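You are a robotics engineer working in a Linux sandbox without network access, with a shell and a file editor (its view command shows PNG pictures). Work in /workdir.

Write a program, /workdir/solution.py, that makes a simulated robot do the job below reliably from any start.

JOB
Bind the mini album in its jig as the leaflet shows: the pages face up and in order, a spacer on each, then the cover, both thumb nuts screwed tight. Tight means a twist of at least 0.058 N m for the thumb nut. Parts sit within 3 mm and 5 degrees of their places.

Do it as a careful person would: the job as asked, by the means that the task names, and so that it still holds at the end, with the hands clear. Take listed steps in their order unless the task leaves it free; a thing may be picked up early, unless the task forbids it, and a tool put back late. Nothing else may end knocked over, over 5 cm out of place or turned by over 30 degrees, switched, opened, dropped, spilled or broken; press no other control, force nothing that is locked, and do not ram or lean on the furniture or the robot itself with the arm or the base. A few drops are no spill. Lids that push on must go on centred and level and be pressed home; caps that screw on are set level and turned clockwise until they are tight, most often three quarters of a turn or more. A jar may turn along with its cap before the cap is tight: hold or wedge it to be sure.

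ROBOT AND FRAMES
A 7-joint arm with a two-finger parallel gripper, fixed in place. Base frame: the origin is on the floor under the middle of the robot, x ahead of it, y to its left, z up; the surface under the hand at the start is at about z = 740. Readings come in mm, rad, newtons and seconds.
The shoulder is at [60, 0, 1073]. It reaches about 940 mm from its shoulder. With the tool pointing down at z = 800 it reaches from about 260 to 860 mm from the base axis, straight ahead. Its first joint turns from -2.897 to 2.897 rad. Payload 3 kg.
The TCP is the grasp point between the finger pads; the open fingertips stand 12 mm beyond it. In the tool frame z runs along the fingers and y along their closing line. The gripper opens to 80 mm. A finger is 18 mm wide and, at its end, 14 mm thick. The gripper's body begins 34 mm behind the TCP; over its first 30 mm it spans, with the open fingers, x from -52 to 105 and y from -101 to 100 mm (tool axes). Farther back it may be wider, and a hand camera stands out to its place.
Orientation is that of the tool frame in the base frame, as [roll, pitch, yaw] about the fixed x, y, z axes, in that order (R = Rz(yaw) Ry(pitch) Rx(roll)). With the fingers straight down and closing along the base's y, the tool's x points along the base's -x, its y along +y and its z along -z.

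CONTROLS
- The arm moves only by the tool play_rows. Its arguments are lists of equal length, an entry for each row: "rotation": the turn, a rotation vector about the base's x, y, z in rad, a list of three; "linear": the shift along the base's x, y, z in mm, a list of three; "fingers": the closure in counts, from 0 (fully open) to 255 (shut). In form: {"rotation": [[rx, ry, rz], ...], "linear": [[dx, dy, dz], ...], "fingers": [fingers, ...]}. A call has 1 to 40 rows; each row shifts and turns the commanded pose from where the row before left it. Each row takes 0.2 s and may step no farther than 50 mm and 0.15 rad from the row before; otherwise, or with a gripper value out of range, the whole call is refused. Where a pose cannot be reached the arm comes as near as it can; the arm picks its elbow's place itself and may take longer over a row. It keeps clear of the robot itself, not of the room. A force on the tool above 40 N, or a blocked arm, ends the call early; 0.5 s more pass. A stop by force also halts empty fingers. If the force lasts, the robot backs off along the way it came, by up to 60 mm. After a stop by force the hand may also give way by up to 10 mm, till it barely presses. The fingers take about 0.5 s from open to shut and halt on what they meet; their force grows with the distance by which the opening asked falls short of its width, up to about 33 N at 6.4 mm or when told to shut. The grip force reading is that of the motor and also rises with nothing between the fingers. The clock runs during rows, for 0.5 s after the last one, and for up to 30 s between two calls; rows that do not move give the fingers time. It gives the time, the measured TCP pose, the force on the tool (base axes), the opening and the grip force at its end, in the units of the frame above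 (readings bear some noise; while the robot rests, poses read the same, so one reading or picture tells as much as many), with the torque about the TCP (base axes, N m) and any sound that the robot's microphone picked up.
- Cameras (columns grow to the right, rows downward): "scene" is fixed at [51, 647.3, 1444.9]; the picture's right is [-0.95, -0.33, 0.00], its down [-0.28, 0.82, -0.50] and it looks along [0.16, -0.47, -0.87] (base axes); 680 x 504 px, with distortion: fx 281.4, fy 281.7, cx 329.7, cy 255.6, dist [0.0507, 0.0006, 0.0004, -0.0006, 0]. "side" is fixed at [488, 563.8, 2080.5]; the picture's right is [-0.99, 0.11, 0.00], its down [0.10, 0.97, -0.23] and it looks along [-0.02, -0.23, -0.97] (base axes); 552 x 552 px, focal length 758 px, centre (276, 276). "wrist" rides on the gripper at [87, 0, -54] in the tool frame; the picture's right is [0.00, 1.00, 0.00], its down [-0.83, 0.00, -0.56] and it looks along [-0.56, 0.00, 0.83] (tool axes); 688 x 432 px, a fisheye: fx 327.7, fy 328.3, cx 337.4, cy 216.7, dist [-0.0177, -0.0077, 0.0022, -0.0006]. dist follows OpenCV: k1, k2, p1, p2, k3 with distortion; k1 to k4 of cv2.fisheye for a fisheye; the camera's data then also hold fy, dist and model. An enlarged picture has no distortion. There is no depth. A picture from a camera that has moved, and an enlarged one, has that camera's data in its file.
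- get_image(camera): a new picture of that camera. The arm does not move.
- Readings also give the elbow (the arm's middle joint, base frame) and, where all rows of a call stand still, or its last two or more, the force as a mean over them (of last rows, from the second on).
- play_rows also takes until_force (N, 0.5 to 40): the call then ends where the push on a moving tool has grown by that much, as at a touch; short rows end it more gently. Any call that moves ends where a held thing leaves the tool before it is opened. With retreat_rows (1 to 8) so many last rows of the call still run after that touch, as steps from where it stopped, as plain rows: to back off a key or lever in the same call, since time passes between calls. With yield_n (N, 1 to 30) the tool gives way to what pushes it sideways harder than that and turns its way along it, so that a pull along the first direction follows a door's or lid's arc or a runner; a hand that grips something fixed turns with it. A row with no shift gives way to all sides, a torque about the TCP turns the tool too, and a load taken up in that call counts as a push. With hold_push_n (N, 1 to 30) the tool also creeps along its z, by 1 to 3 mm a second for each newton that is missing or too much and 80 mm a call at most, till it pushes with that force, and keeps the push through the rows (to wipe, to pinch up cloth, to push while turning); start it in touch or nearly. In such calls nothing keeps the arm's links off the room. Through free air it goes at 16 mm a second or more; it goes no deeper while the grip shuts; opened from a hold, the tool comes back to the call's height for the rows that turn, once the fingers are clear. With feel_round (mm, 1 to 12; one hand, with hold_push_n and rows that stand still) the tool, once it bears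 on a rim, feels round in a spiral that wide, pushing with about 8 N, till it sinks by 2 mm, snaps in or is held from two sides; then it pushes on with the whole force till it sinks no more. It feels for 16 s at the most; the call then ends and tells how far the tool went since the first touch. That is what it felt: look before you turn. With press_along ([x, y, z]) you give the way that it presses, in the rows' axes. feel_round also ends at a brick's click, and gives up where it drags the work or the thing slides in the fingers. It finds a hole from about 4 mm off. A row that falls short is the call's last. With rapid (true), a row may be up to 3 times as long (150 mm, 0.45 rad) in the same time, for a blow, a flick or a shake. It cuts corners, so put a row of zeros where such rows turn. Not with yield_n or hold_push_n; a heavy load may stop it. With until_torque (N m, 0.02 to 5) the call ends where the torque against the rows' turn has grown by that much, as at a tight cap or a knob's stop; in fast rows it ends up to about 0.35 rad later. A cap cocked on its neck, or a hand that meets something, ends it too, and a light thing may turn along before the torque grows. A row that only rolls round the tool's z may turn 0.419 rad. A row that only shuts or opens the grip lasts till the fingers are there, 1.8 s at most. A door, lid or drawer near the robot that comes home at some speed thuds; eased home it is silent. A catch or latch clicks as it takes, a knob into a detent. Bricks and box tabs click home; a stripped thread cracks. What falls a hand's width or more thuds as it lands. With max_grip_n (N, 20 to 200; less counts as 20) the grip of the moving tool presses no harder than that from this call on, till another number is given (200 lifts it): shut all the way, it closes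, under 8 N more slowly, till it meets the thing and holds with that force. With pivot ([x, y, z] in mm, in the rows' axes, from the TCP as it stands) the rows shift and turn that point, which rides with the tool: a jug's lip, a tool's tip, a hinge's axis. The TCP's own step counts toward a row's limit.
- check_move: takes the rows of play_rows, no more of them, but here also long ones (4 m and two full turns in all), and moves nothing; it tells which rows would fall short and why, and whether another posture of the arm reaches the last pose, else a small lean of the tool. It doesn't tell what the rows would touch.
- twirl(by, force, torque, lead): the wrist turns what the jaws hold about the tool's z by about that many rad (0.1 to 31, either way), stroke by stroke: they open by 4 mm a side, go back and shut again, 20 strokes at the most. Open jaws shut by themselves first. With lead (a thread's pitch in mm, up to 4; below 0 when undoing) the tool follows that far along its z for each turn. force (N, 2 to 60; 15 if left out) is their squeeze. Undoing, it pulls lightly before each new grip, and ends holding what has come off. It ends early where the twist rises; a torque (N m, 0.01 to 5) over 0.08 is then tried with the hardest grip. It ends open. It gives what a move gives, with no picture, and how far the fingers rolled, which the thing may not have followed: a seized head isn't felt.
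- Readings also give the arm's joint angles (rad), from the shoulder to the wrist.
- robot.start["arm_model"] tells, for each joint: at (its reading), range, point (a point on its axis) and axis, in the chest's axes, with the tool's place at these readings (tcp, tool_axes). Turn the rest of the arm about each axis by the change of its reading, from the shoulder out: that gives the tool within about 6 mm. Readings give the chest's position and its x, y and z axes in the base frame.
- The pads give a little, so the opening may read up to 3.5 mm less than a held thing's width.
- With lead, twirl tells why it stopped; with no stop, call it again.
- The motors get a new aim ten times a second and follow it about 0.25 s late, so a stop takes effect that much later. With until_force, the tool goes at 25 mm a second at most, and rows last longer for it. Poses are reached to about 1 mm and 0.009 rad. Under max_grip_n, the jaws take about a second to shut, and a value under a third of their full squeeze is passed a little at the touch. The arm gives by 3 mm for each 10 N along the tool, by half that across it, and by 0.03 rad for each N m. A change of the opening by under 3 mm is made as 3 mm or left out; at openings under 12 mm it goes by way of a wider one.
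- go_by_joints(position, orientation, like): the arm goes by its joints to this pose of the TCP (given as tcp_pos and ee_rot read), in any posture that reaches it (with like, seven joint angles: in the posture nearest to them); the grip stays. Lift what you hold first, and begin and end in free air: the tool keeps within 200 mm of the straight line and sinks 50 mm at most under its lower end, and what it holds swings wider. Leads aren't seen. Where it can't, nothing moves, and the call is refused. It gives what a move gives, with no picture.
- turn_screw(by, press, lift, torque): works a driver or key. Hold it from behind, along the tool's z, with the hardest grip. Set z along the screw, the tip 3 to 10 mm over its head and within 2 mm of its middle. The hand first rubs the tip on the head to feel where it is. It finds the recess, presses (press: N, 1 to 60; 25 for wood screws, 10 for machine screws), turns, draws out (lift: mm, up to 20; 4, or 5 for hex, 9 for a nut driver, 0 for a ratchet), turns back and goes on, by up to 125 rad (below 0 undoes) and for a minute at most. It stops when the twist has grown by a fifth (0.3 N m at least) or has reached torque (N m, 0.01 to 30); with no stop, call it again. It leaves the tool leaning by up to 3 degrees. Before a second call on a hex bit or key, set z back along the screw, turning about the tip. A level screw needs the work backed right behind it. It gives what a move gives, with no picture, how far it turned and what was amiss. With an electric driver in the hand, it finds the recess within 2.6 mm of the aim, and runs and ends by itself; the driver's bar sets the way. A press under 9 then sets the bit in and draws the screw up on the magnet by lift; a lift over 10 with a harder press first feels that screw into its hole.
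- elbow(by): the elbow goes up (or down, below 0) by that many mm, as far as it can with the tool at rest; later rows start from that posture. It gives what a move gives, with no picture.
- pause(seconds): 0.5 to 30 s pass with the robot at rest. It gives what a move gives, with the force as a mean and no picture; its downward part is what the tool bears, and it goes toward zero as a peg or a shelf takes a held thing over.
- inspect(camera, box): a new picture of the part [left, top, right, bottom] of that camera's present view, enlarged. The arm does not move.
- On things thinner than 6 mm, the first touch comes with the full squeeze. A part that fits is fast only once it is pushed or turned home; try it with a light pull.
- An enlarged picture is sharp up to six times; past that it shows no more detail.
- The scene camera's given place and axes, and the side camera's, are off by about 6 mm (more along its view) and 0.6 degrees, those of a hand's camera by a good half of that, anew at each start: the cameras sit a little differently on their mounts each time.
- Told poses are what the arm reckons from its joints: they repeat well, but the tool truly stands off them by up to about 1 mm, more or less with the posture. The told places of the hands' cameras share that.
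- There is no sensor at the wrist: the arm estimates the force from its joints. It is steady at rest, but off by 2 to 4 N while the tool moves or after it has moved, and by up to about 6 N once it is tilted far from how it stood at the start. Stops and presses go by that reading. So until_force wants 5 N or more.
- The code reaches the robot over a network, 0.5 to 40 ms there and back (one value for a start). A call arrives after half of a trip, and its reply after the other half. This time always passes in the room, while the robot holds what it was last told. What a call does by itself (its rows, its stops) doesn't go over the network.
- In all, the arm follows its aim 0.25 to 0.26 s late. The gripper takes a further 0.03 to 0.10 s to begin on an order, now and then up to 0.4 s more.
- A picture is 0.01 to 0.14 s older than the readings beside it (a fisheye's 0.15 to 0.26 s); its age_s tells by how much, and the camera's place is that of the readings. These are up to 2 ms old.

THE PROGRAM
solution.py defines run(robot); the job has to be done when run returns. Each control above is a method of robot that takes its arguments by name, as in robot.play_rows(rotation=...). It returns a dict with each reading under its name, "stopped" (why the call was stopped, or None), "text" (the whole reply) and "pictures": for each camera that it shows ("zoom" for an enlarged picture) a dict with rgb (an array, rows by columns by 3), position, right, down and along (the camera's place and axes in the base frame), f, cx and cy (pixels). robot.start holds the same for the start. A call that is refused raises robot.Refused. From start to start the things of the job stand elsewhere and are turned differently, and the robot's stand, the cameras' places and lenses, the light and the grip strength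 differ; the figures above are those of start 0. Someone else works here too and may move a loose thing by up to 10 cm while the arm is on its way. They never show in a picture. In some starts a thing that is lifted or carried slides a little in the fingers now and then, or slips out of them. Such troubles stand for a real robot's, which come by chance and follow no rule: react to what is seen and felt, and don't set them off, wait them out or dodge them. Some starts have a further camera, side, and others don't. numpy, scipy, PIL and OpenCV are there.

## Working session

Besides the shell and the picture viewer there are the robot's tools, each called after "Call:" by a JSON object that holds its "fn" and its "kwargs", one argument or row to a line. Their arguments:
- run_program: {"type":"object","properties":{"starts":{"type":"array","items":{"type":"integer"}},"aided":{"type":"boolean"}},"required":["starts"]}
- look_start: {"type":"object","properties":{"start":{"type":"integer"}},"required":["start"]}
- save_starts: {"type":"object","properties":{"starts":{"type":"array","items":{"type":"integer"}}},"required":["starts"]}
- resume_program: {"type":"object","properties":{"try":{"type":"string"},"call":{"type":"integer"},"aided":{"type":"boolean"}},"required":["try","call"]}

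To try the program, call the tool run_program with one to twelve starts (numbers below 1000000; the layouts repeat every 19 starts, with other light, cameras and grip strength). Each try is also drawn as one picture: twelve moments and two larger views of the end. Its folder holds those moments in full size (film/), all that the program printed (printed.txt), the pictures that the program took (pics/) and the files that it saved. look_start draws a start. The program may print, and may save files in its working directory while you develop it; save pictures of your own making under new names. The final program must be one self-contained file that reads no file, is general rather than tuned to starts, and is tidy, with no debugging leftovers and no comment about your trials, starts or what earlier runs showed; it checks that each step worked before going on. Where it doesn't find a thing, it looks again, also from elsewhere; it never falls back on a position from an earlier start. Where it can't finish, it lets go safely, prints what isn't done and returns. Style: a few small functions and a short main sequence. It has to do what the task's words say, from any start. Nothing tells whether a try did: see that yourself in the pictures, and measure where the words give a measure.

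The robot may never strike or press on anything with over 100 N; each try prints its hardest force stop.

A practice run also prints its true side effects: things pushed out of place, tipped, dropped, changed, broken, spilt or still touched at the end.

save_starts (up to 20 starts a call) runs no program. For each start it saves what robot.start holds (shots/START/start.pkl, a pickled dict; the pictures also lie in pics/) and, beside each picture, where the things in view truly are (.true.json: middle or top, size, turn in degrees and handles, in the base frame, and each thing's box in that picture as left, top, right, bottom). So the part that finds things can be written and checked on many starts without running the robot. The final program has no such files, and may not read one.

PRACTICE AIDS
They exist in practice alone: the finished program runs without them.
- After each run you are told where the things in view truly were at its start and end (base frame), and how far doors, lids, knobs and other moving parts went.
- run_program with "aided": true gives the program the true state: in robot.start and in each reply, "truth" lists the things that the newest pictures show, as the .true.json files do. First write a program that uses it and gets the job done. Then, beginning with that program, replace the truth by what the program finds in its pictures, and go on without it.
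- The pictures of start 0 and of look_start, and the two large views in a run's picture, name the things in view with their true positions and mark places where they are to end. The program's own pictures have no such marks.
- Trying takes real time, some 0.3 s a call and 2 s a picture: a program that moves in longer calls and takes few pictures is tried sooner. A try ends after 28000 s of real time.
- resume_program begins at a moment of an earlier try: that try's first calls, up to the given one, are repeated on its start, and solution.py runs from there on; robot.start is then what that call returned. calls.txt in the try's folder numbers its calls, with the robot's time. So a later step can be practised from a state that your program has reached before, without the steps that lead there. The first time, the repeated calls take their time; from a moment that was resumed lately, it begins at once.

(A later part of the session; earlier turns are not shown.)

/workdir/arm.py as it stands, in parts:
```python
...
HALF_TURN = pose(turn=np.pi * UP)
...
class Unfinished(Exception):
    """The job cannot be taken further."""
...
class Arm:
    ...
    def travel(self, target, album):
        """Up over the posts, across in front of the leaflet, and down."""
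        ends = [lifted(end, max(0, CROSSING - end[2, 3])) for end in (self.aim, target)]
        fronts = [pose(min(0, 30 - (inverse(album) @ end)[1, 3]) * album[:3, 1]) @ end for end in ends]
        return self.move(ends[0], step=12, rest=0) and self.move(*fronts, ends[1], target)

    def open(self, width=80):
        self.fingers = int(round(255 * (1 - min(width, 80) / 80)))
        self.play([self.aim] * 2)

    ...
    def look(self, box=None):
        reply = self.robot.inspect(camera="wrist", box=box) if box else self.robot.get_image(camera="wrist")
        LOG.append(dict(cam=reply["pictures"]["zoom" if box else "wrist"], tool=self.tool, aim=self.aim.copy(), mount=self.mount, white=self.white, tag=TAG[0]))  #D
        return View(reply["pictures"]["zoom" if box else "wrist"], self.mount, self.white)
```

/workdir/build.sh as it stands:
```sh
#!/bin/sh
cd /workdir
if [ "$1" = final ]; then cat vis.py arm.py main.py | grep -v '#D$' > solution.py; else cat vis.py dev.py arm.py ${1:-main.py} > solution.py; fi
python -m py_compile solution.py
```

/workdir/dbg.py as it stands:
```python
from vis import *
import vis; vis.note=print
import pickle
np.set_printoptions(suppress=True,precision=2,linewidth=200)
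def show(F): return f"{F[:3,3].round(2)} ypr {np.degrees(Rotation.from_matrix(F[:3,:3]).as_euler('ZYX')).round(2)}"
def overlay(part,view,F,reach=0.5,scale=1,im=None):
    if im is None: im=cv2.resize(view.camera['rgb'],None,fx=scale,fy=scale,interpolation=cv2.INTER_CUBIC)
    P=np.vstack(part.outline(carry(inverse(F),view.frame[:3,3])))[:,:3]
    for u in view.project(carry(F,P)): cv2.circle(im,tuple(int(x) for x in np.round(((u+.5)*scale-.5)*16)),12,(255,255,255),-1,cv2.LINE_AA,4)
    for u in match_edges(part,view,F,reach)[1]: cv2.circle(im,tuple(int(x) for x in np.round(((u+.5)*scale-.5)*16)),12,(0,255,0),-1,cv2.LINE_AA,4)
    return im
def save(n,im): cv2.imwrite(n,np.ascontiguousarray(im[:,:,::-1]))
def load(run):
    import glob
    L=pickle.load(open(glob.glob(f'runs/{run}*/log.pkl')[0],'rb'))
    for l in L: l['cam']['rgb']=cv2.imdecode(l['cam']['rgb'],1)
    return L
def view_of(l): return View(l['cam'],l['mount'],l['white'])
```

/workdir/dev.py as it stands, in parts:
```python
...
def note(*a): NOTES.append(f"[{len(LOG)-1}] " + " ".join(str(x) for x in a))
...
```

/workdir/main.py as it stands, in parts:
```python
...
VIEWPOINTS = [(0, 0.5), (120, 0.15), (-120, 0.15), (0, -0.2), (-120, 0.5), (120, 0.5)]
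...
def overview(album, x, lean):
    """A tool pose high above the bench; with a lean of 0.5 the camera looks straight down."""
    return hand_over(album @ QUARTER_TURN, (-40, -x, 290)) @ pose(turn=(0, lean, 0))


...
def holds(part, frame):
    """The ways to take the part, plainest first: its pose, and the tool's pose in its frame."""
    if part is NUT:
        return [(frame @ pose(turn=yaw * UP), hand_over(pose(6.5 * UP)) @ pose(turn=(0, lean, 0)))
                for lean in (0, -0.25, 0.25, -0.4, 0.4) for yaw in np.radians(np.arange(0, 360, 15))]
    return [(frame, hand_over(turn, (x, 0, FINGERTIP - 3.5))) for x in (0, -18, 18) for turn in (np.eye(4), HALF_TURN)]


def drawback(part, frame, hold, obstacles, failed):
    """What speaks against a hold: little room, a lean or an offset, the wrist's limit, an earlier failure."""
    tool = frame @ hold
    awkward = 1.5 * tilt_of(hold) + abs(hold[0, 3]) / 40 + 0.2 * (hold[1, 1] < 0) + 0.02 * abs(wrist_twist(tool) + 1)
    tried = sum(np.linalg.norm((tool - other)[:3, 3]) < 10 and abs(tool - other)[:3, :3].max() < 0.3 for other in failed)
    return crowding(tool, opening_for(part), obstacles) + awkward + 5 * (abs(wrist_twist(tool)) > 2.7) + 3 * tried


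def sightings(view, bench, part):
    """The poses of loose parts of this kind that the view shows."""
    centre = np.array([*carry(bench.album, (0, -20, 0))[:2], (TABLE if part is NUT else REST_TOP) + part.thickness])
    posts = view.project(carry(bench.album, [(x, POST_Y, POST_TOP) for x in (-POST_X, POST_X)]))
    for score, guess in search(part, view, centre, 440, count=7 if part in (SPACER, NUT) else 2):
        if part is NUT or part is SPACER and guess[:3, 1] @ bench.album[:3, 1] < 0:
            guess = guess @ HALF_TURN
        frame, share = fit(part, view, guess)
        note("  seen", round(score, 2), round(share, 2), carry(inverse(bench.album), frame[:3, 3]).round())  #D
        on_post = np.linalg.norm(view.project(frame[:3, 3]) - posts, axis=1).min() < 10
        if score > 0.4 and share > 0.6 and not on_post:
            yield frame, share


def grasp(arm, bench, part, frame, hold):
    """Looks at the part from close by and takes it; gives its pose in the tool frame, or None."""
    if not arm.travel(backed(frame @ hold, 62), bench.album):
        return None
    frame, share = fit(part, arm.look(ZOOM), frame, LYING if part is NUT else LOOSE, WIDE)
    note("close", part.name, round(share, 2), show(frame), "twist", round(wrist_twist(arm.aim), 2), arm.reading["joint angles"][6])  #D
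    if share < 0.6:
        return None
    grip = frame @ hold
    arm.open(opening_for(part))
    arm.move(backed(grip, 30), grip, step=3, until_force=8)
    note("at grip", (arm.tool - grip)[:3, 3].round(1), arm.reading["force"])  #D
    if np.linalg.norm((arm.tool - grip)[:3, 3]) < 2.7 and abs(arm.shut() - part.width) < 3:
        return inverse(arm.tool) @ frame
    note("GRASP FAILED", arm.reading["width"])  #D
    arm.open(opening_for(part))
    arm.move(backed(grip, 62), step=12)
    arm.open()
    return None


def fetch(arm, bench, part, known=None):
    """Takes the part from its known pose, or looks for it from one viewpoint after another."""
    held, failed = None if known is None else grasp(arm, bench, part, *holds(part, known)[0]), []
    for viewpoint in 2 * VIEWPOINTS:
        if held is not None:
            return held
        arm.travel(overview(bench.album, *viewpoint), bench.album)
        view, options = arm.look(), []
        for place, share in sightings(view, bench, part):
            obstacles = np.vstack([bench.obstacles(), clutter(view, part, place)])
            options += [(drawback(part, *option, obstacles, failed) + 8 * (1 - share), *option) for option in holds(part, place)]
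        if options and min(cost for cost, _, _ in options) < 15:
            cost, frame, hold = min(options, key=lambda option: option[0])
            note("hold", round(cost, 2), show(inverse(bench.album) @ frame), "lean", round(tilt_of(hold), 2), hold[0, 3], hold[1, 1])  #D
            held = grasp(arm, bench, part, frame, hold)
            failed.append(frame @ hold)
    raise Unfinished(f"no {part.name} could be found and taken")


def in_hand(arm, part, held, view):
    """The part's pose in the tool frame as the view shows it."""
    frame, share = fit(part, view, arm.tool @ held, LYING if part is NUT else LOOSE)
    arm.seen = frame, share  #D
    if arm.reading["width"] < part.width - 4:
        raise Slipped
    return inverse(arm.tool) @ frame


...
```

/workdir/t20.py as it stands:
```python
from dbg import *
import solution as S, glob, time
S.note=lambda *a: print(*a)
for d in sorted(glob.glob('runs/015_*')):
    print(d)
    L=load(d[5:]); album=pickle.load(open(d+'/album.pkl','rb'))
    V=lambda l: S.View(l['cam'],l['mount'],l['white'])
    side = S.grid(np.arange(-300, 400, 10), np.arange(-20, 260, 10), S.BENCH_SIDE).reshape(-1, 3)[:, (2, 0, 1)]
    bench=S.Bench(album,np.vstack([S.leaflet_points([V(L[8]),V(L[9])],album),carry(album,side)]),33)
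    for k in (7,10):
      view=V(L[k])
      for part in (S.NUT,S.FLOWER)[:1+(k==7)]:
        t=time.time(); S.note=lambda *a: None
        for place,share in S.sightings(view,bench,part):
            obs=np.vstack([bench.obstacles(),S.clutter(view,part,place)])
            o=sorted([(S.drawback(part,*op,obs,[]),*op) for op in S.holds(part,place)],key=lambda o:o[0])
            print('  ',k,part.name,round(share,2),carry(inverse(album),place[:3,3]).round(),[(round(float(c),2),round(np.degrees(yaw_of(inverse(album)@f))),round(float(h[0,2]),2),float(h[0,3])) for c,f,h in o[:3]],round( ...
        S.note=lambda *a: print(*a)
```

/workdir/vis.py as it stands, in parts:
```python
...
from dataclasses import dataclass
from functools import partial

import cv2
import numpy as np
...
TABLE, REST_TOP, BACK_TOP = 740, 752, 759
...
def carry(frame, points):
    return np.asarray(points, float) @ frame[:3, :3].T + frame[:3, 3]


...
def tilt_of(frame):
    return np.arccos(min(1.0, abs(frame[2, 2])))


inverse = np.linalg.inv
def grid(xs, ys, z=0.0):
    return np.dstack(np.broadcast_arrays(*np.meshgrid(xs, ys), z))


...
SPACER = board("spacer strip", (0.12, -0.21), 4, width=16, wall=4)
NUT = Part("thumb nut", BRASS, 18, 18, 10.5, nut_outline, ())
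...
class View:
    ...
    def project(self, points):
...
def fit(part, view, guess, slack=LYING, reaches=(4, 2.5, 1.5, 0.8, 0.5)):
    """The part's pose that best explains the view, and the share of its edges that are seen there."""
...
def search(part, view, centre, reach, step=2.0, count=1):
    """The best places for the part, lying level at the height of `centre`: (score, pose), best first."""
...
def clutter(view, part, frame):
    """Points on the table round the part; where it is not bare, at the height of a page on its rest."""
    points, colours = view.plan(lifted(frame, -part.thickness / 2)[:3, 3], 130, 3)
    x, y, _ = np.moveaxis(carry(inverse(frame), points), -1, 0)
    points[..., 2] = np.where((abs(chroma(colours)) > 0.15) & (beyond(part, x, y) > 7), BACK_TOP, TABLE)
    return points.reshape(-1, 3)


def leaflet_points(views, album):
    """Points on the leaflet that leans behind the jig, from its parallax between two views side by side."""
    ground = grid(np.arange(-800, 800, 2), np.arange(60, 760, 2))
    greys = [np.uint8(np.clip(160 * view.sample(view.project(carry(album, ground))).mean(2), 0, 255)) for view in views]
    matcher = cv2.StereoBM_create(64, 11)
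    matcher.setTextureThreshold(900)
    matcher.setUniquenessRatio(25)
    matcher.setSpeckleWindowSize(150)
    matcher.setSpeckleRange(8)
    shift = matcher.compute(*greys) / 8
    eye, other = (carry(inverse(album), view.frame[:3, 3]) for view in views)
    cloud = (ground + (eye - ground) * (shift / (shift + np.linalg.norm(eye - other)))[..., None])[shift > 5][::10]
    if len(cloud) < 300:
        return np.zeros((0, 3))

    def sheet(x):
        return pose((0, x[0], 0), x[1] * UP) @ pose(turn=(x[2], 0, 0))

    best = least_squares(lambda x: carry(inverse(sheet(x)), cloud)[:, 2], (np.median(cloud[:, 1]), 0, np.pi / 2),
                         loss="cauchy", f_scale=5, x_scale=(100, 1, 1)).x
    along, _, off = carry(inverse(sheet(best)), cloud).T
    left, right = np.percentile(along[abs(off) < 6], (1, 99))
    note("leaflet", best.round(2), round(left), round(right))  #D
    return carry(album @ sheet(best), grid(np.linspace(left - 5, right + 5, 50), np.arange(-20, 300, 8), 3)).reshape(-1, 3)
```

```bash
cd /workdir && python - <<'E'
import re
v=open('vis.py').read()
v=v.replace("""    return carry(album @ sheet(best), grid(np.linspace(left - 5, right + 5, 50), np.arange(-20, 300, 8), 3)).reshape(-1, 3)""",
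"""    layers = [grid(np.linspace(left - 5, right + 5, 50), np.arange(-20, 300, 8), depth) for depth in range(3, -120, -28)]
    return carry(album @ sheet(best), layers).reshape(-1, 3)""")
v=v.replace("Points on the leaflet that leans","Points on and behind the leaflet that leans").replace('"""Points on and behind the leaflet that leans behind the jig, from its parallax between two views side by side."""','"""Points on and behind the leaning leaflet, from its parallax between two views side by side."""')
open('vis.py','w').write(v)
m=open('main.py').read()
m=m.replace("awkward = 1.5 * tilt_of(hold)","awkward = 2.5 * tilt_of(hold)")
old=m[m.index("def sightings"):m.index("def grasp")]
new='''def sightings(view, bench, part):
    """The poses of loose parts of this kind that the view shows, and how well each is seen."""
    centre = np.array([*carry(bench.album, (0, -20, 0))[:2], (TABLE if part is NUT else REST_TOP) + part.thickness])
    fixed = bench.obstacles()
    fixed = view.project(fixed[fixed[:, 2] > centre[2]])
    for score, guess in search(part, view, centre, 440, count=7 if part in (SPACER, NUT) else 2):
        if part is SPACER and guess[:3, 1] @ bench.album[:3, 1] < 0:
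            guess = guess @ HALF_TURN
        frame, share = fit(part, view, guess)
        clear = np.linalg.norm(view.project(frame[:3, 3]) - fixed, axis=1).min() > 7
        note("  seen", round(score, 2), round(share, 2), clear, carry(inverse(bench.album), frame[:3, 3]).round())  #D
        if clear and score > 0.4 and share > (0.45 if part is NUT and score > 0.6 else 0.6):
            yield frame, share


'''
m=m.replace(old,new)
m=m.replace("    if share < 0.6:\n        return None\n    grip","    if share < (0.45 if part is NUT else 0.6):\n        return None\n    grip")
old=m[m.index("def fetch"):m.index("def in_hand")]
new='''def attempts(arm, bench, part):
    """The best hold on such a part from one viewpoint after another."""
    failed = []
    for viewpoint in 2 * VIEWPOINTS:
        arm.travel(overview(bench.album, *viewpoint), bench.album)
        view, options = arm.look(), []
        for place, share in sightings(view, bench, part):
            obstacles = np.vstack([bench.obstacles(), clutter(view, part, place)])
            options += [(drawback(part, *option, obstacles, failed) + 8 * (1 - share), *option) for option in holds(part, place)]
        cost, frame, hold = min(options, key=lambda option: option[0], default=(np.inf, None, None))
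        if cost < 15:
            note("hold", round(cost, 2), show(inverse(bench.album) @ frame), "lean", round(tilt_of(hold), 2), hold[0, 3], hold[1, 1])  #D
            yield frame, hold
            failed.append(frame @ hold)


def fetch(arm, bench, part, known=None):
    """Takes the part from its known pose, or else from the table; gives its pose in the tool frame."""
    for frame, hold in chain([] if known is None else holds(part, known)[:1], attempts(arm, bench, part)):
        held = grasp(arm, bench, part, frame, hold)
        if held is not None:
            return held
    raise Unfinished(f"no {part.name} could be found and taken")


'''
m=m.replace(old,new)
open('main.py','w').write(m)
v=open('vis.py').read()
v=v.replace("from functools import partial\n","from functools import partial\nfrom itertools import chain\n")
open('vis.py','w').write(v)
E
./build.sh && python t20.py
```

```text
runs/015_start22
leaflet [144.27   0.08   1.05] -242 192
   7 thumb nut 1.0 [18. 60. -9.] [(1.76, 96, -0.25, 0.0), (1.98, 96, -0.39, 0.0), (2.03, 81, -0.25, 0.0)] 0.1
   7 flower page 0.92 [-242.   43.   -4.] [(0.88, 9, 0.0, 0.0), (0.98, 9, 0.0, -18.0), (1.09, 9, -0.0, 0.0)] 1.0
runs/015_start26
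leaflet [186.23  -0.12   1.04] -185 237
   7 thumb nut 1.0 [-17.  84.  -9.] [(0.85, -80, 0.0, 0.0), (0.86, 100, 0.0, 0.0), (1.0, 85, 0.0, 0.0)] 0.2
   7 thumb nut 1.0 [308. -41.  -8.] [(2.09, -1, 0.25, 0.0), (2.64, -1, 0.39, 0.0), (2.83, 14, 0.25, 0.0)] 0.3
   7 flower page 0.99 [-229.  -11.   -3.] [(0.39, 1, -0.0, 0.0), (0.68, 1, 0.0, 18.0), (0.86, 1, -0.0, -18.0)] 0.9
   10 thumb nut 1.0 [-17.  83.  -8.] [(0.77, -81, 0.0, 0.0), (0.86, 99, 0.0, 0.0), (0.88, 84, 0.0, 0.0)] 0.2
   10 thumb nut 1.0 [309. -41.  -9.] [(2.3, 3, 0.25, 0.0), (2.83, 3, 0.39, 0.0), (2.84, -12, 0.25, 0.0)] 0.3
runs/015_start31
leaflet [142.34  -0.05   1.05] -299 126
   7 thumb nut 1.0 [-52.  99.  -8.] [(1.09, 90, 0.0, 0.0), (1.23, 75, 0.0, 0.0), (1.37, 105, 0.0, 0.0)] 0.1
   7 thumb nut 0.98 [164. 201.  -8.] [(4.92, 179, 0.25, 0.0), (5.4, 164, 0.25, 0.0), (5.67, 149, 0.25, 0.0)] 0.2
   7 flower page 0.99 [-238.   32.   -3.] [(0.37, -2, -0.0, 0.0), (0.89, -2, -0.0, 18.0), (0.9, -2, -0.0, -18.0)] 1.0
   10 thumb nut 1.0 [-52.  97.  -7.] [(0.91, 88, 0.0, 0.0), (1.1, 73, 0.0, 0.0), (1.13, 103, 0.0, 0.0)] 0.1
   10 thumb nut 1.0 [164. 199.  -7.] [(5.55, 170, 0.25, 0.0), (6.12, 140, 0.39, 0.0), (6.13, -175, 0.25, 0.0)] 0.3
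runs/015_start35
leaflet [197.65   0.2    1.05] -257 171
   7 thumb nut 1.0 [-86.  94.  -8.] [(0.58, 75, 0.0, 0.0), (0.66, 90, 0.0, 0.0), (0.94, 105, 0.0, 0.0)] 0.1
   7 thumb nut 1.0 [ 34. 111.  -8.] [(0.77, -123, 0.0, 0.0), (0.82, -138, 0.0, 0.0), (0.87, -108, 0.0, 0.0)] 0.2
   7 flower page 0.93 [-229.   28.   -4.] [(0.2, 14, 0.0, 0.0), (0.41, 14, -0.0, 0.0), (0.68, 14, 0.0, 18.0)] 1.0
   10 thumb nut 1.0 [ 35. 111.  -8.] [(0.74, -121, 0.0, 0.0), (0.76, -136, 0.0, 0.0), (0.92, -106, 0.0, 0.0)] 0.1
   10 thumb nut 1.0 [-85.  92.  -7.] [(0.51, 75, 0.0, 0.0), (0.64, 90, 0.0, 0.0), (0.77, 105, 0.0, 0.0)] 0.3
runs/015_start36
leaflet [173.82   0.19   1.04] -200 218
   7 thumb nut 1.0 [-106.   61.   -8.] [(0.54, 105, 0.0, 0.0), (0.63, 90, 0.0, 0.0), (0.89, 120, 0.0, 0.0)] 0.1
   7 thumb nut 0.52 [-102.  -38.   -9.] [(0.76, 30, 0.0, 0.0), (0.86, 15, 0.0, 0.0), (0.96, -165, 0.0, 0.0)] 0.2
   7 flower page 0.82 [-214.   61.   -4.] [(2.06, -11, -0.0, 18.0), (2.5, -11, -0.0, 0.0), (3.03, -11, -0.0, -18.0)] 0.9
   10 thumb nut 1.0 [-105.   61.   -7.] [(0.5, 105, 0.0, 0.0), (0.64, 90, 0.0, 0.0), (0.79, 120, 0.0, 0.0)] 0.1
   10 thumb nut 0.6 [-104.  -38.   -8.] [(0.67, 30, 0.0, 0.0), (0.8, 15, 0.0, 0.0), (0.97, -165, 0.0, 0.0)] 0.2
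```

Call:
{"fn": "run_program", "kwargs": {
  "starts": [19,20]
}}

```text
start 19: the program ran to its end; ended at 440 s after 334 calls; force stops 0; side effects: none; picture: runs/016_start19/film.png
truly, at the start (base frame, mm): heart page middle [331.0, 414.0, 755.0], turned -29.0 degrees; spacer strip middle [408.0, 176.0, 754.0], turned -37.0 degrees; star page middle [570.0, 105.0, 755.0], turned -64.0 degrees; spacer strip middle [428.0, 204.0, 754.0], turned -37.0 degrees; leaf page middle [285.0, 337.0, 755.0], turned -32.0 degrees; spacer strip middle [449.0, 231.0, 754.0], turned -37.0 degrees; butterfly page middle [726.0, 193.0, 755.0], turned -58.0 degrees; spacer strip middle [469.0, 258.0, 754.0], turned -37.0 degrees; flower page middle [377.0, 491.0, 755.0], turned -33.0 degrees; spacer strip middle [489.0, 285.0, 754.0], turned -37.0 degrees; album cover middle [648.0, 149.0, 753.0], turned -60.0 degrees; thumb nut middle [436.0, 554.0, 746.0], turned 18.0 degrees; thumb nut middle [597.0, 430.0, 746.0], turned 108.0 degrees; page rest middle [331.0, 414.0, 746.0], turned -31.0 degrees
truly, at the end (base frame, mm): heart page middle [560.0, 329.0, 762.0], turned -45.0 degrees; spacer strip middle [403.0, 180.0, 754.0], turned -37.0 degrees; star page middle [570.0, 105.0, 755.0], turned -64.0 degrees; spacer strip middle [575.0, 343.0, 763.0], turned -45.0 degrees; leaf page middle [285.0, 337.0, 755.0], turned -32.0 degrees; spacer strip middle [575.0, 343.0, 767.0], turned -45.0 degrees; butterfly page middle [726.0, 193.0, 755.0], turned -58.0 degrees; spacer strip middle [575.0, 343.0, 771.0], turned -45.0 degrees; flower page middle [377.0, 491.0, 755.0], turned -33.0 degrees; spacer strip middle [489.0, 286.0, 754.0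], turned -37.0 degrees; album cover middle [648.0, 149.0, 753.0], turned -60.0 degrees; thumb nut middle [436.0, 554.0, 746.0], turned 18.0 degrees; thumb nut middle [597.0, 430.0, 746.0], turned 108.0 degrees; album back middle [560.0, 329.0, 778.0], turned -45.0 degrees; spacer rest middle [449.0, 231.0, 746.0], turned -37.0 degrees; page rest middle [648.0, 149.0, 746.0], turned -61.0 degrees
Not done: the spacer strip is not down on the posts

start 20: the program ran to its end; ended at 409 s after 302 calls; force stops 0; side effects: none; picture: runs/016_start20/film.png
truly, at the start (base frame, mm): heart page middle [358.0, 368.0, 755.0], turned -47.0 degrees; spacer strip middle [434.0, 168.0, 754.0], turned -43.0 degrees; star page middle [607.0, 46.0, 755.0], turned -50.0 degrees; spacer strip middle [457.0, 193.0, 754.0], turned -43.0 degrees; leaf page middle [290.0, 309.0, 755.0], turned -50.0 degrees; spacer strip middle [480.0, 218.0, 754.0], turned -43.0 degrees; butterfly page middle [739.0, 168.0, 755.0], turned -44.0 degrees; spacer strip middle [504.0, 243.0, 754.0], turned -43.0 degrees; flower page middle [425.0, 428.0, 755.0], turned -51.0 degrees; spacer strip middle [527.0, 268.0, 754.0], turned -43.0 degrees; album cover middle [673.0, 107.0, 753.0], turned -46.0 degrees; thumb nut middle [482.0, 518.0, 746.0], turned -86.0 degrees; thumb nut middle [589.0, 406.0, 746.0], turned -87.0 degrees; page rest middle [358.0, 368.0, 746.0], turned -49.0 degrees; spacer rest middle [480.0, 218.0, 746.0], turned -43.0 degrees; album back middle [595.0, 293.0, 778.0], turned -45.0 degrees
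truly, at the end (base frame, mm): heart page middle [595.0, 293.0, 762.0], turned -46.0 degrees; spacer strip middle [610.0, 308.0, 763.0], turned -46.0 degrees; star page middle [607.0, 46.0, 755.0], turned -50.0 degrees; spacer strip middle [610.0, 308.0, 767.0], turned -46.0 degrees; leaf page middle [290.0, 309.0, 755.0], turned -50.0 degrees; spacer strip middle [477.0, 221.0, 754.0], turned -43.0 degrees; butterfly page middle [739.0, 168.0, 755.0], turned -44.0 degrees; spacer strip middle [610.0, 308.0, 771.0], turned -45.0 degrees; flower page middle [425.0, 428.0, 755.0], turned -51.0 degrees; spacer strip middle [527.0, 268.0, 754.0], turned -43.0 degrees; album cover middle [673.0, 107.0, 753.0], turned -46.0 degrees; thumb nut middle [482.0, 518.0, 746.0], turned -86.0 degrees; thumb nut middle [589.0, 406.0, 746.0], turned -87.0 degrees; album back middle [595.0, 293.0, 778.0], turned -45.0 degrees; spacer rest middle [480.0, 218.0, 746.0], turned -43.0 degrees; page rest middle [673.0, 107.0, 746.0], turned -47.0 degrees
Not done: the spacer strip is not down on the posts
```

```bash
cd /workdir && cut -c1-260 runs/016_start19/notes.txt | head -90
```

```text
[-1] album guess 0.91 [566. 336. 759.] ypr [136.   0.   0.]
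[0] album 0.92 0.97 [561.76 325.79 751.13] ypr [133.79   0.     0.01]
[8] mount [ 2.78  1.52 -6.88] ypr [-0.66 -0.15  0.06] album [559.75 327.83 758.59] ypr [-45.27   0.06  -0.04] 0.86
[8] leaflet [154.96  -0.02   1.05] -223 198
[9]   seen 0.73 1.0 True [-220. -102.   -4.]
[9]   seen 0.28 0.21 True [-234.  -64.   -6.]
[9] hold 0.17 [-220.44 -101.67   -3.73] ypr [16.21 -0.04  0.01] lean 0.0 0.0 1.0
[10] close heart page 0.9 [332.19 413.08 753.44] ypr [-29.11  -0.14  -0.71] twist -2.28 1.22
[10] at grip [0.4 0.1 0.2] [0.9, 0.9, 1.2]
[11]   level 44 err [[0.13, 0.1, 0.67], [0.13, 0.12, 0.76]] q 0.88 posts [-0.13 -0.17] 0.05 off [[0.27, 0.43], [0.27, 0.13]] F -0.4 held [0.1 0.1 8.3]
[12]   level 37.5 err [[-0.14, 0.48, -0.13], [-0.14, 0.5, -0.16]] q 0.83 posts [-0.03  0.28] 0.4 off [[-0.11, 0.28], [-0.11, 0.14]] F -0.1 held [0.2 0.1 8.4]
[13]   level 34 err [[0.27, 0.16, -0.52], [0.27, 0.23, -0.59]] q 0.79 posts [-0.28  0.24] 0.82 off [[0.75, 0.03], [0.75, -0.12]] F -0.2 held [0.2 0.5 8.8]
[14]   level 28.5 err [[-0.26, -0.07, 0.47], [-0.26, -0.21, 0.26]] q 0.85 posts [-0.31 -0.18] 0.89 off [[0.25, 0.07], [0.25, 0.01]] F 1.1 held [0.2 0.1 8.5]
[15] PLACED heart page [-0.06 -0.36  0.35] ypr [-0.07  0.14  0.2 ] [0.96, 0.96, 0.96, 0.96, 0.96, 0.01, 0.71, 0.0, 0.0] 66.3
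[16]   seen 0.82 0.77 True [   3. -215.   -1.]
[16]   seen 0.81 0.91 True [-17. -81.  -2.]
[16]   seen 0.79 0.78 True [ -12. -114.   -0.]
[16]   seen 0.79 0.64 True [  -8. -148.   -3.]
[16]   seen 0.77 0.82 True [  -3. -182.   -3.]
[16]   seen 0.77 0.44 True [-262. -116.   -2.]
[16]   seen 0.7 0.4 True [-169.  -87.   -6.]
[16] hold 2.3 [  -2.96 -181.95   -3.4 ] ypr [ 8.18 -0.06  0.03] lean 0.0 0.0 1.0
[17] close spacer strip 0.83 [427.99 202.92 756.66] ypr [-37.13  -0.4   -0.58] twist -1.93 0.955
[17] at grip [-0.7 -0.1  0.3] [-0.1, -0.1, -0.7]
[18]   level 44 err [[0.16, -0.53, -1.23], [0.15, -0.35, -1.5]] q 0.91 posts [-0.07  0.12] 0.07 off [[0.22, -0.7], [0.22, -0.41]] F -0.3 held [-0.9  0.  10. ]
[19]   level 44 err [[0.45, -0.22, 0.59], [0.44, 0.0, 0.33]] q 0.91 posts [-0.  0.] 0.0 off [[0.15, 0.05], [0.15, 0.27]] F -0.9 held [-0.7 -0.1  9.6]
[20]   level 37.5 err [[0.13, 0.44, -0.23], [0.13, 0.66, 0.19]] q 0.91 posts [0.13 0.31] 0.26 off [[-0.29, 0.51], [-0.29, 0.51]] F 0.0 held [-0.5  0.4  9.7]
[21]   level 34 err [[0.47, -0.16, -0.44], [0.47, -0.5, -0.59]] q 0.89 posts [0.53 0.01] 0.53 off [[0.14, -0.11], [0.14, -0.58]] F 0.3 held [-0.8  0.   9.6]
[22]   level 28.5 err [[-0.06, 0.05, -0.65], [-0.08, -0.4, 0.96]] q 0.89 posts [ 0.02 -0.12] 0.87 off [[0.11, 0.09], [0.1, -0.21]] F 0.0 held [-0.8 -0.   9.7]
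[23] PLACED spacer strip [0.03 0.04 2.15] ypr [ -0.22  -0.07 -14.41] [0.59, 0.59, 0.27, 0.01, 0.01, 0.02, 0.02, 0.02] 105.0
[24] close spacer strip 0.71 [574.95 346.33 771.47] ypr [-46.49   3.56 -14.43] twist -2.17 1.232
[24] at grip [ 0.3 -0.   1.7] [2.0, 1.0, 2.5]
[24] GRASP FAILED 0.0
[25]   seen 0.84 0.72 False [ 2. 25. -5.]
[25]   seen 0.81 0.75 True [   2. -214.   -1.]
[25]   seen 0.81 0.9 True [-18. -80.  -3.]
[25]   seen 0.79 0.9 True [  -8. -148.   -3.]
[25]   seen 0.79 0.65 True [ -13. -114.   -2.]
[25]   seen 0.77 0.43 True [-264. -107.   -2.]
[25]   seen 0.7 0.42 True [-168.  -95.   -6.]
[25] hold 1.47 [  -8.28 -147.95   -2.99] ypr [ 8.01 -0.06  0.03] lean 0.0 0.0 1.0
[26] close spacer strip 0.84 [448.67 229.98 756.47] ypr [-37.16   0.36  -0.01] twist -1.97 1.019
[26] at grip [ 0.5  0.1 -0.3] [-0.2, 0.1, 2.6]
[27]   level 44 err [[0.6, 0.29, -1.45], [0.6, 0.86, -1.53]] q 0.66 posts [-0.32  0.18] 0.09 off [[0.92, 0.08], [0.92, 0.7]] F 0.6 held [-0.2  0.2  9.1]
[28]   level 44 err [[-0.37, -0.1, -0.04], [-0.37, -0.33, 0.06]] q 0.66 posts [-0.29  0.19] 0.07 off [[-0.37, -0.05], [-0.37, -0.21]] F -0.8 held [-0.4 -0.1  9.2]
[29]   level 37.5 err [[-0.86, -0.09, 0.29], [-0.86, -0.29, 0.26]] q 0.64 posts [-0.82  0.36] 0.29 off [[-0.33, 0.1], [-0.34, -0.66]] F 1.2 held [ 0.6 -0.1  9.2]
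[30]   level 34 err [[0.1, -0.32, 0.17], [0.1, -0.52, 0.29]] q 0.63 posts [ 0.58 -0.12] 0.49 off [[-0.29, -0.27], [-0.29, -0.32]] F 2.1 held [ 0.7 -0.1  8.9]
[31]   level 28.5 err [[-0.73, 0.81, 2.98], [-0.73, 0.85, 3.16]] q 0.64 posts [-0.62  0.56] 0.77 off [[0.08, 0.28], [0.08, 0.25]] F 8.0 held [ 1.1 -0.   9.1]
[32]   level 37.5 err [[0.87, -0.27, -0.25], [0.87, -0.37, -0.17]] q 0.63 posts [ 0.88 -0.64] 0.28 off [[0.02, -0.33], [0.02, 0.18]] F -0.5 held [ 0.5 -0.   8.7]
[33]   level 34 err [[-0.37, 0.54, -0.04], [-0.37, 0.47, 0.02]] q 0.65 posts [ 0.25 -0.1 ] 0.5 off [[-0.43, 0.59], [-0.43, 0.63]] F 0.8 held [ 0.9 -0.1  9.2]
[34]   level 28.5 err [[-0.36, 0.5, 3.88], [-0.36, 0.68, 3.77]] q 0.64 posts [ 0.16 -0.02] 0.62 off [[-0.31, 0.61], [-0.31, 0.61]] F 6.0 held [ 0.8 -0.3  8.6]
[35]   level 37.5 err [[0.26, 0.16, -0.94], [0.26, 0.09, -0.38]] q 0.64 posts [1.46 0.04] 0.35 off [[-0.96, 0.41], [-0.96, 0.39]] F 1.7 held [ 0.1 -0.1  8.9]
[36]   level 34 err [[0.25, 0.63, 0.15], [0.25, 0.57, 0.71]] q 0.63 posts [0.66 0.24] 0.5 off [[-0.2, 0.34], [-0.21, 0.38]] F 1.2 held [0.3 0.1 8.9]
[37]   level 28.5 err [[-0.66, 0.09, 0.27], [-0.66, 0.21, 0.07]] q 0.63 posts [ 1.18 -0.2 ] 0.81 off [[-1.65, 0.3], [-1.65, 0.42]] F 0.3 held [ 1.  -0.1  8.8]
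[37] STOP stopped in row 9: the force on the tool changed by as much as was asked; the commanded pos [575.8, 341.9, 782.7] [-1.9, -1.3, -0.1] 15.1 165.6
[38] PLACED spacer strip [-0.04 -0.02  6.22] ypr [  0.15   0.02 -13.82] [0.33, 0.33, 0.47, 0.32, 0.0, 0.02, 0.02, 0.01] 173.1
[39]   seen 0.85 0.72 False [ 2. 26. -5.]
[39]   seen 0.81 0.7 True [  -0. -215.   -1.]
[39]   seen 0.81 0.9 True [-20. -81.  -3.]
[39]   seen 0.79 0.89 True [ -15. -115.   -3.]
[39]   seen 0.78 0.44 True [-266. -112.   -2.]
[39]   seen 0.7 0.67 True [-169. -100.   -6.]
[39]   seen 0.56 0.24 True [  18. -125.   -6.]
[39] hold 1.5 [ -15.32 -114.85   -2.54] ypr [ 8.32 -0.06  0.03] lean 0.0 0.0 1.0
[40] close spacer strip 0.76 [468.99 257.26 756.42] ypr [-37.17   0.28  -0.12] twist -1.99 1.08
[40] at grip [ 0.2  0.1 -0.1] [0.5, -0.2, 0.2]
[41]   level 44 err [[0.94, 0.15, -0.78], [0.94, 0.55, -0.81]] q 0.66 posts [0. 0.] 0.0 off [[0.94, 0.15], [0.94, 0.55]] F 0.0 held [-1.   0.1  9.3]
[42]   level 37.5 err [[0.14, 0.72, 3.07], [0.14, 0.37, 2.77]] q 0.67 posts [-1.98 -0.08] 0.04 off [[2.13, 1.45], [2.12, -0.25]] F 4.8 held [-1.  -0.1  8.9]
[43]   level 44 err [[0.22, -0.21, -0.18], [0.22, -0.49, -0.1]] q 0.66 posts [0. 0.] 0.0 off [[-0.07, 0.06], [-0.08, -0.22]] F -0.9 held [-1.2  0.   9. ]
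[44]   level 37.5 err [[-0.51, 0.97, 2.74], [-0.51, 0.8, 2.4]] q 0.64 posts [-2.14  0.68] 0.11 off [[1.34, 0.77], [1.34, 0.17]] F 4.2 held [-0.6 -0.1  9.2]
[45]   level 44 err [[0.45, 0.11, 0.21], [0.45, -0.06, 0.06]] q 0.65 posts [0. 0.] 0.0 off [[0.49, -0.29], [0.49, -0.46]] F -0.1 held [-0.8  0.1  9.2]
[46]   level 37.5 err [[-0.27, 0.87, 2.86], [-0.27, 0.68, 2.79]] q 0.65 posts [-1.55 -0.35] 0.02 off [[1.34, 1.53], [1.32, -0.12]] F 5.4 held [-0.2  0.4  8.8]
[47]   level 44 err [[0.22, -0.13, -0.08], [0.22, -0.36, -0.1]] q 0.67 posts [0. 0.] 0.0 off [[0.47, 0.19], [0.47, -0.04]] F 0.1 held [-1.   0.1  8.9]
[48]   level 37.5 err [[0.09, 0.53, 3.1], [0.09, 0.3, 2.91]] q 0.66 posts [-1.97  0.54] 0.06 off [[2.31, 0.55], [2.31, -0.19]] F 3.6 held [-0.8  0.   8.8]
[49]   level 44 err [[0.29, 0.61, 0.33], [0.29, 0.38, 0.12]] q 0.67 posts [0. 0.] 0.0 off [[-0.1, 0.54], [-0.11, 0.31]] F -1.6 held [-1.3  0.1  9. ]
[50]   level 37.5 err [[-0.15, 0.15, 0.06], [-0.15, -0.09, 0.4]] q 0.62 posts [-1.61  0.53] 0.2 off [[1.07, 0.09], [1.06, -1.27]] F -0.7 held [-1.2 -0.1  9. ]
[51]   level 34 err [[-0.82, -0.17, 0.6], [-0.82, 0.44, 0.56]] q 0.65 posts [-0.23 -0.19] 0.53 off [[-0.39, 0.19], [-0.39, 0.44]] F 2.6 held [-0.6  0.   8.7]
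[52]   level 28.5 err [[-1.99, 0.34, 3.13], [-1.99, 0.54, 3.23]] q 0.63 posts [-1.73  0.31] 0.81 off [[-0.06, -0.05], [-0.06, 0.31]] F 8.5 held [ 0.5 -0.2  8.5]
[53]   level 37.5 err [[0.53, -0.14, -0.96], [0.53, 0.13, -1.46]] q 0.63 posts [1.08 0.11] 0.38 off [[-0.21, -0.62], [-0.21, -0.04]] F -0.8 held [-0.3  0.1  8.9]
[54]   level 34 err [[0.41, -0.51, -0.07], [0.41, -0.25, 0.11]] q 0.64 posts [ 0.16 -0.17] 0.63 off [[0.44, -0.32], [0.44, -0.1]] F -1.6 held [-0.  -0.1  8.6]
[55]   level 28.5 err [[-0.43, 0.45, 3.1], [-0.43, 0.65, 3.26]] q 0.63 posts [-0.29  0.36] 0.71 off [[0.07, 0.01], [0.06, 0.36]] F 5.5 held [0.5 0.  8.6]
[56]   level 37.5 err [[1.22, 0.11, -0.33], [1.22, -0.32, -0.3]] q 0.63 posts [ 0.29 -0.11] 0.27 off [[0.82, 0.42], [0.82, 0.37]] F -0.7 held [-0.5  0.4  9.1]
[57]   level 34 err [[-0.27, 0.5, 0.93], [-0.27, 0.05, 1.04]] q 0.65 posts [ 0.29 -0.04] 0.43 off [[-0.35, 0.45], [-0.35, 0.18]] F 0.3 held [-0.3  0.1  8.6]
[58]   level 28.5 err [[-5.69, -0.65, -0.13], [-5.72, -0.03, 1.93]] q 0.81 posts [ 0.46 -0.24] 0.84 off [[-5.96, -0.44], [-5.98, 0.24]] F 1.5 held [6.  0.2 7.7]
[59]   level 37.5 err [[-2.73, 0.49, 0.88], [-2.73, 0.47, 1.08]] q 0.83 posts [-0. -0.] 0.0 off [[-2.92, 0.14], [-2.92, 0.11]] F 1.7 held [7.2 0.1 7.4]
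[60]   level 34 err [[-1.62, 0.76, 1.16], [-1.64, 0.73, 3.01]] q 0.82 posts [-0.03  0.29] 0.01 off [[-1.39, 0.68], [-1.41, 0.23]] F 5.9 held [6.4 0.2 7.5]
[61]   level 37.5 err [[-1.25, 0.08, 0.47], [-1.25, 0.25, 0.44]] q 0.85 posts [-0. -0.] 0.0 off [[-0.87, 0.21], [-0.87, 0.38]] F 1.2 held [ 6.4 -0.   7.7]
[62]   level 34 err [[-0.84, 0.25, 1.12], [-0.84, 0.45, 0.54]] q 0.87 posts [-0.65  0.12] 0.12 off [[0.01, 0.43], [0.01, 0.03]] F 1.9 held [5.8 0.1 7.4]
[63]   level 28.5 err [[-0.67, 0.23, 0.79], [-0.67, 0.51, -0.25]] q 0.69 posts [0.97 0.33] 0.53 off [[-1.44, -0.18], [-1.44, 0.27]] F 0.9 held [4.7 0.1 7.8]
[63] STOP stopped in row 6: the force on the tool changed by as much as was asked; the commanded pos [577.1, 341.9, 789.4] [-1.4, 0.9, 1.4] 15.1 234.1
```

```bash
cd /workdir && cat > t22.py <<'E'
from dbg import *
import sys
L=load(sys.argv[1])
ims=[cv2.resize(L[int(k)]['cam']['rgb'],None,fx=1,fy=1) for k in sys.argv[2:]]
h=max(i.shape[0] for i in ims)
ims=[np.pad(i,((0,h-i.shape[0]),(0,4),(0,0))) for i in ims]
print([i.shape for i in ims])
save('v/a.png',np.hstack(ims))
E
python t22.py 016_start19 23 24 38
```

```text
[(688, 692, 3), (688, 692, 3), (688, 692, 3)]
```

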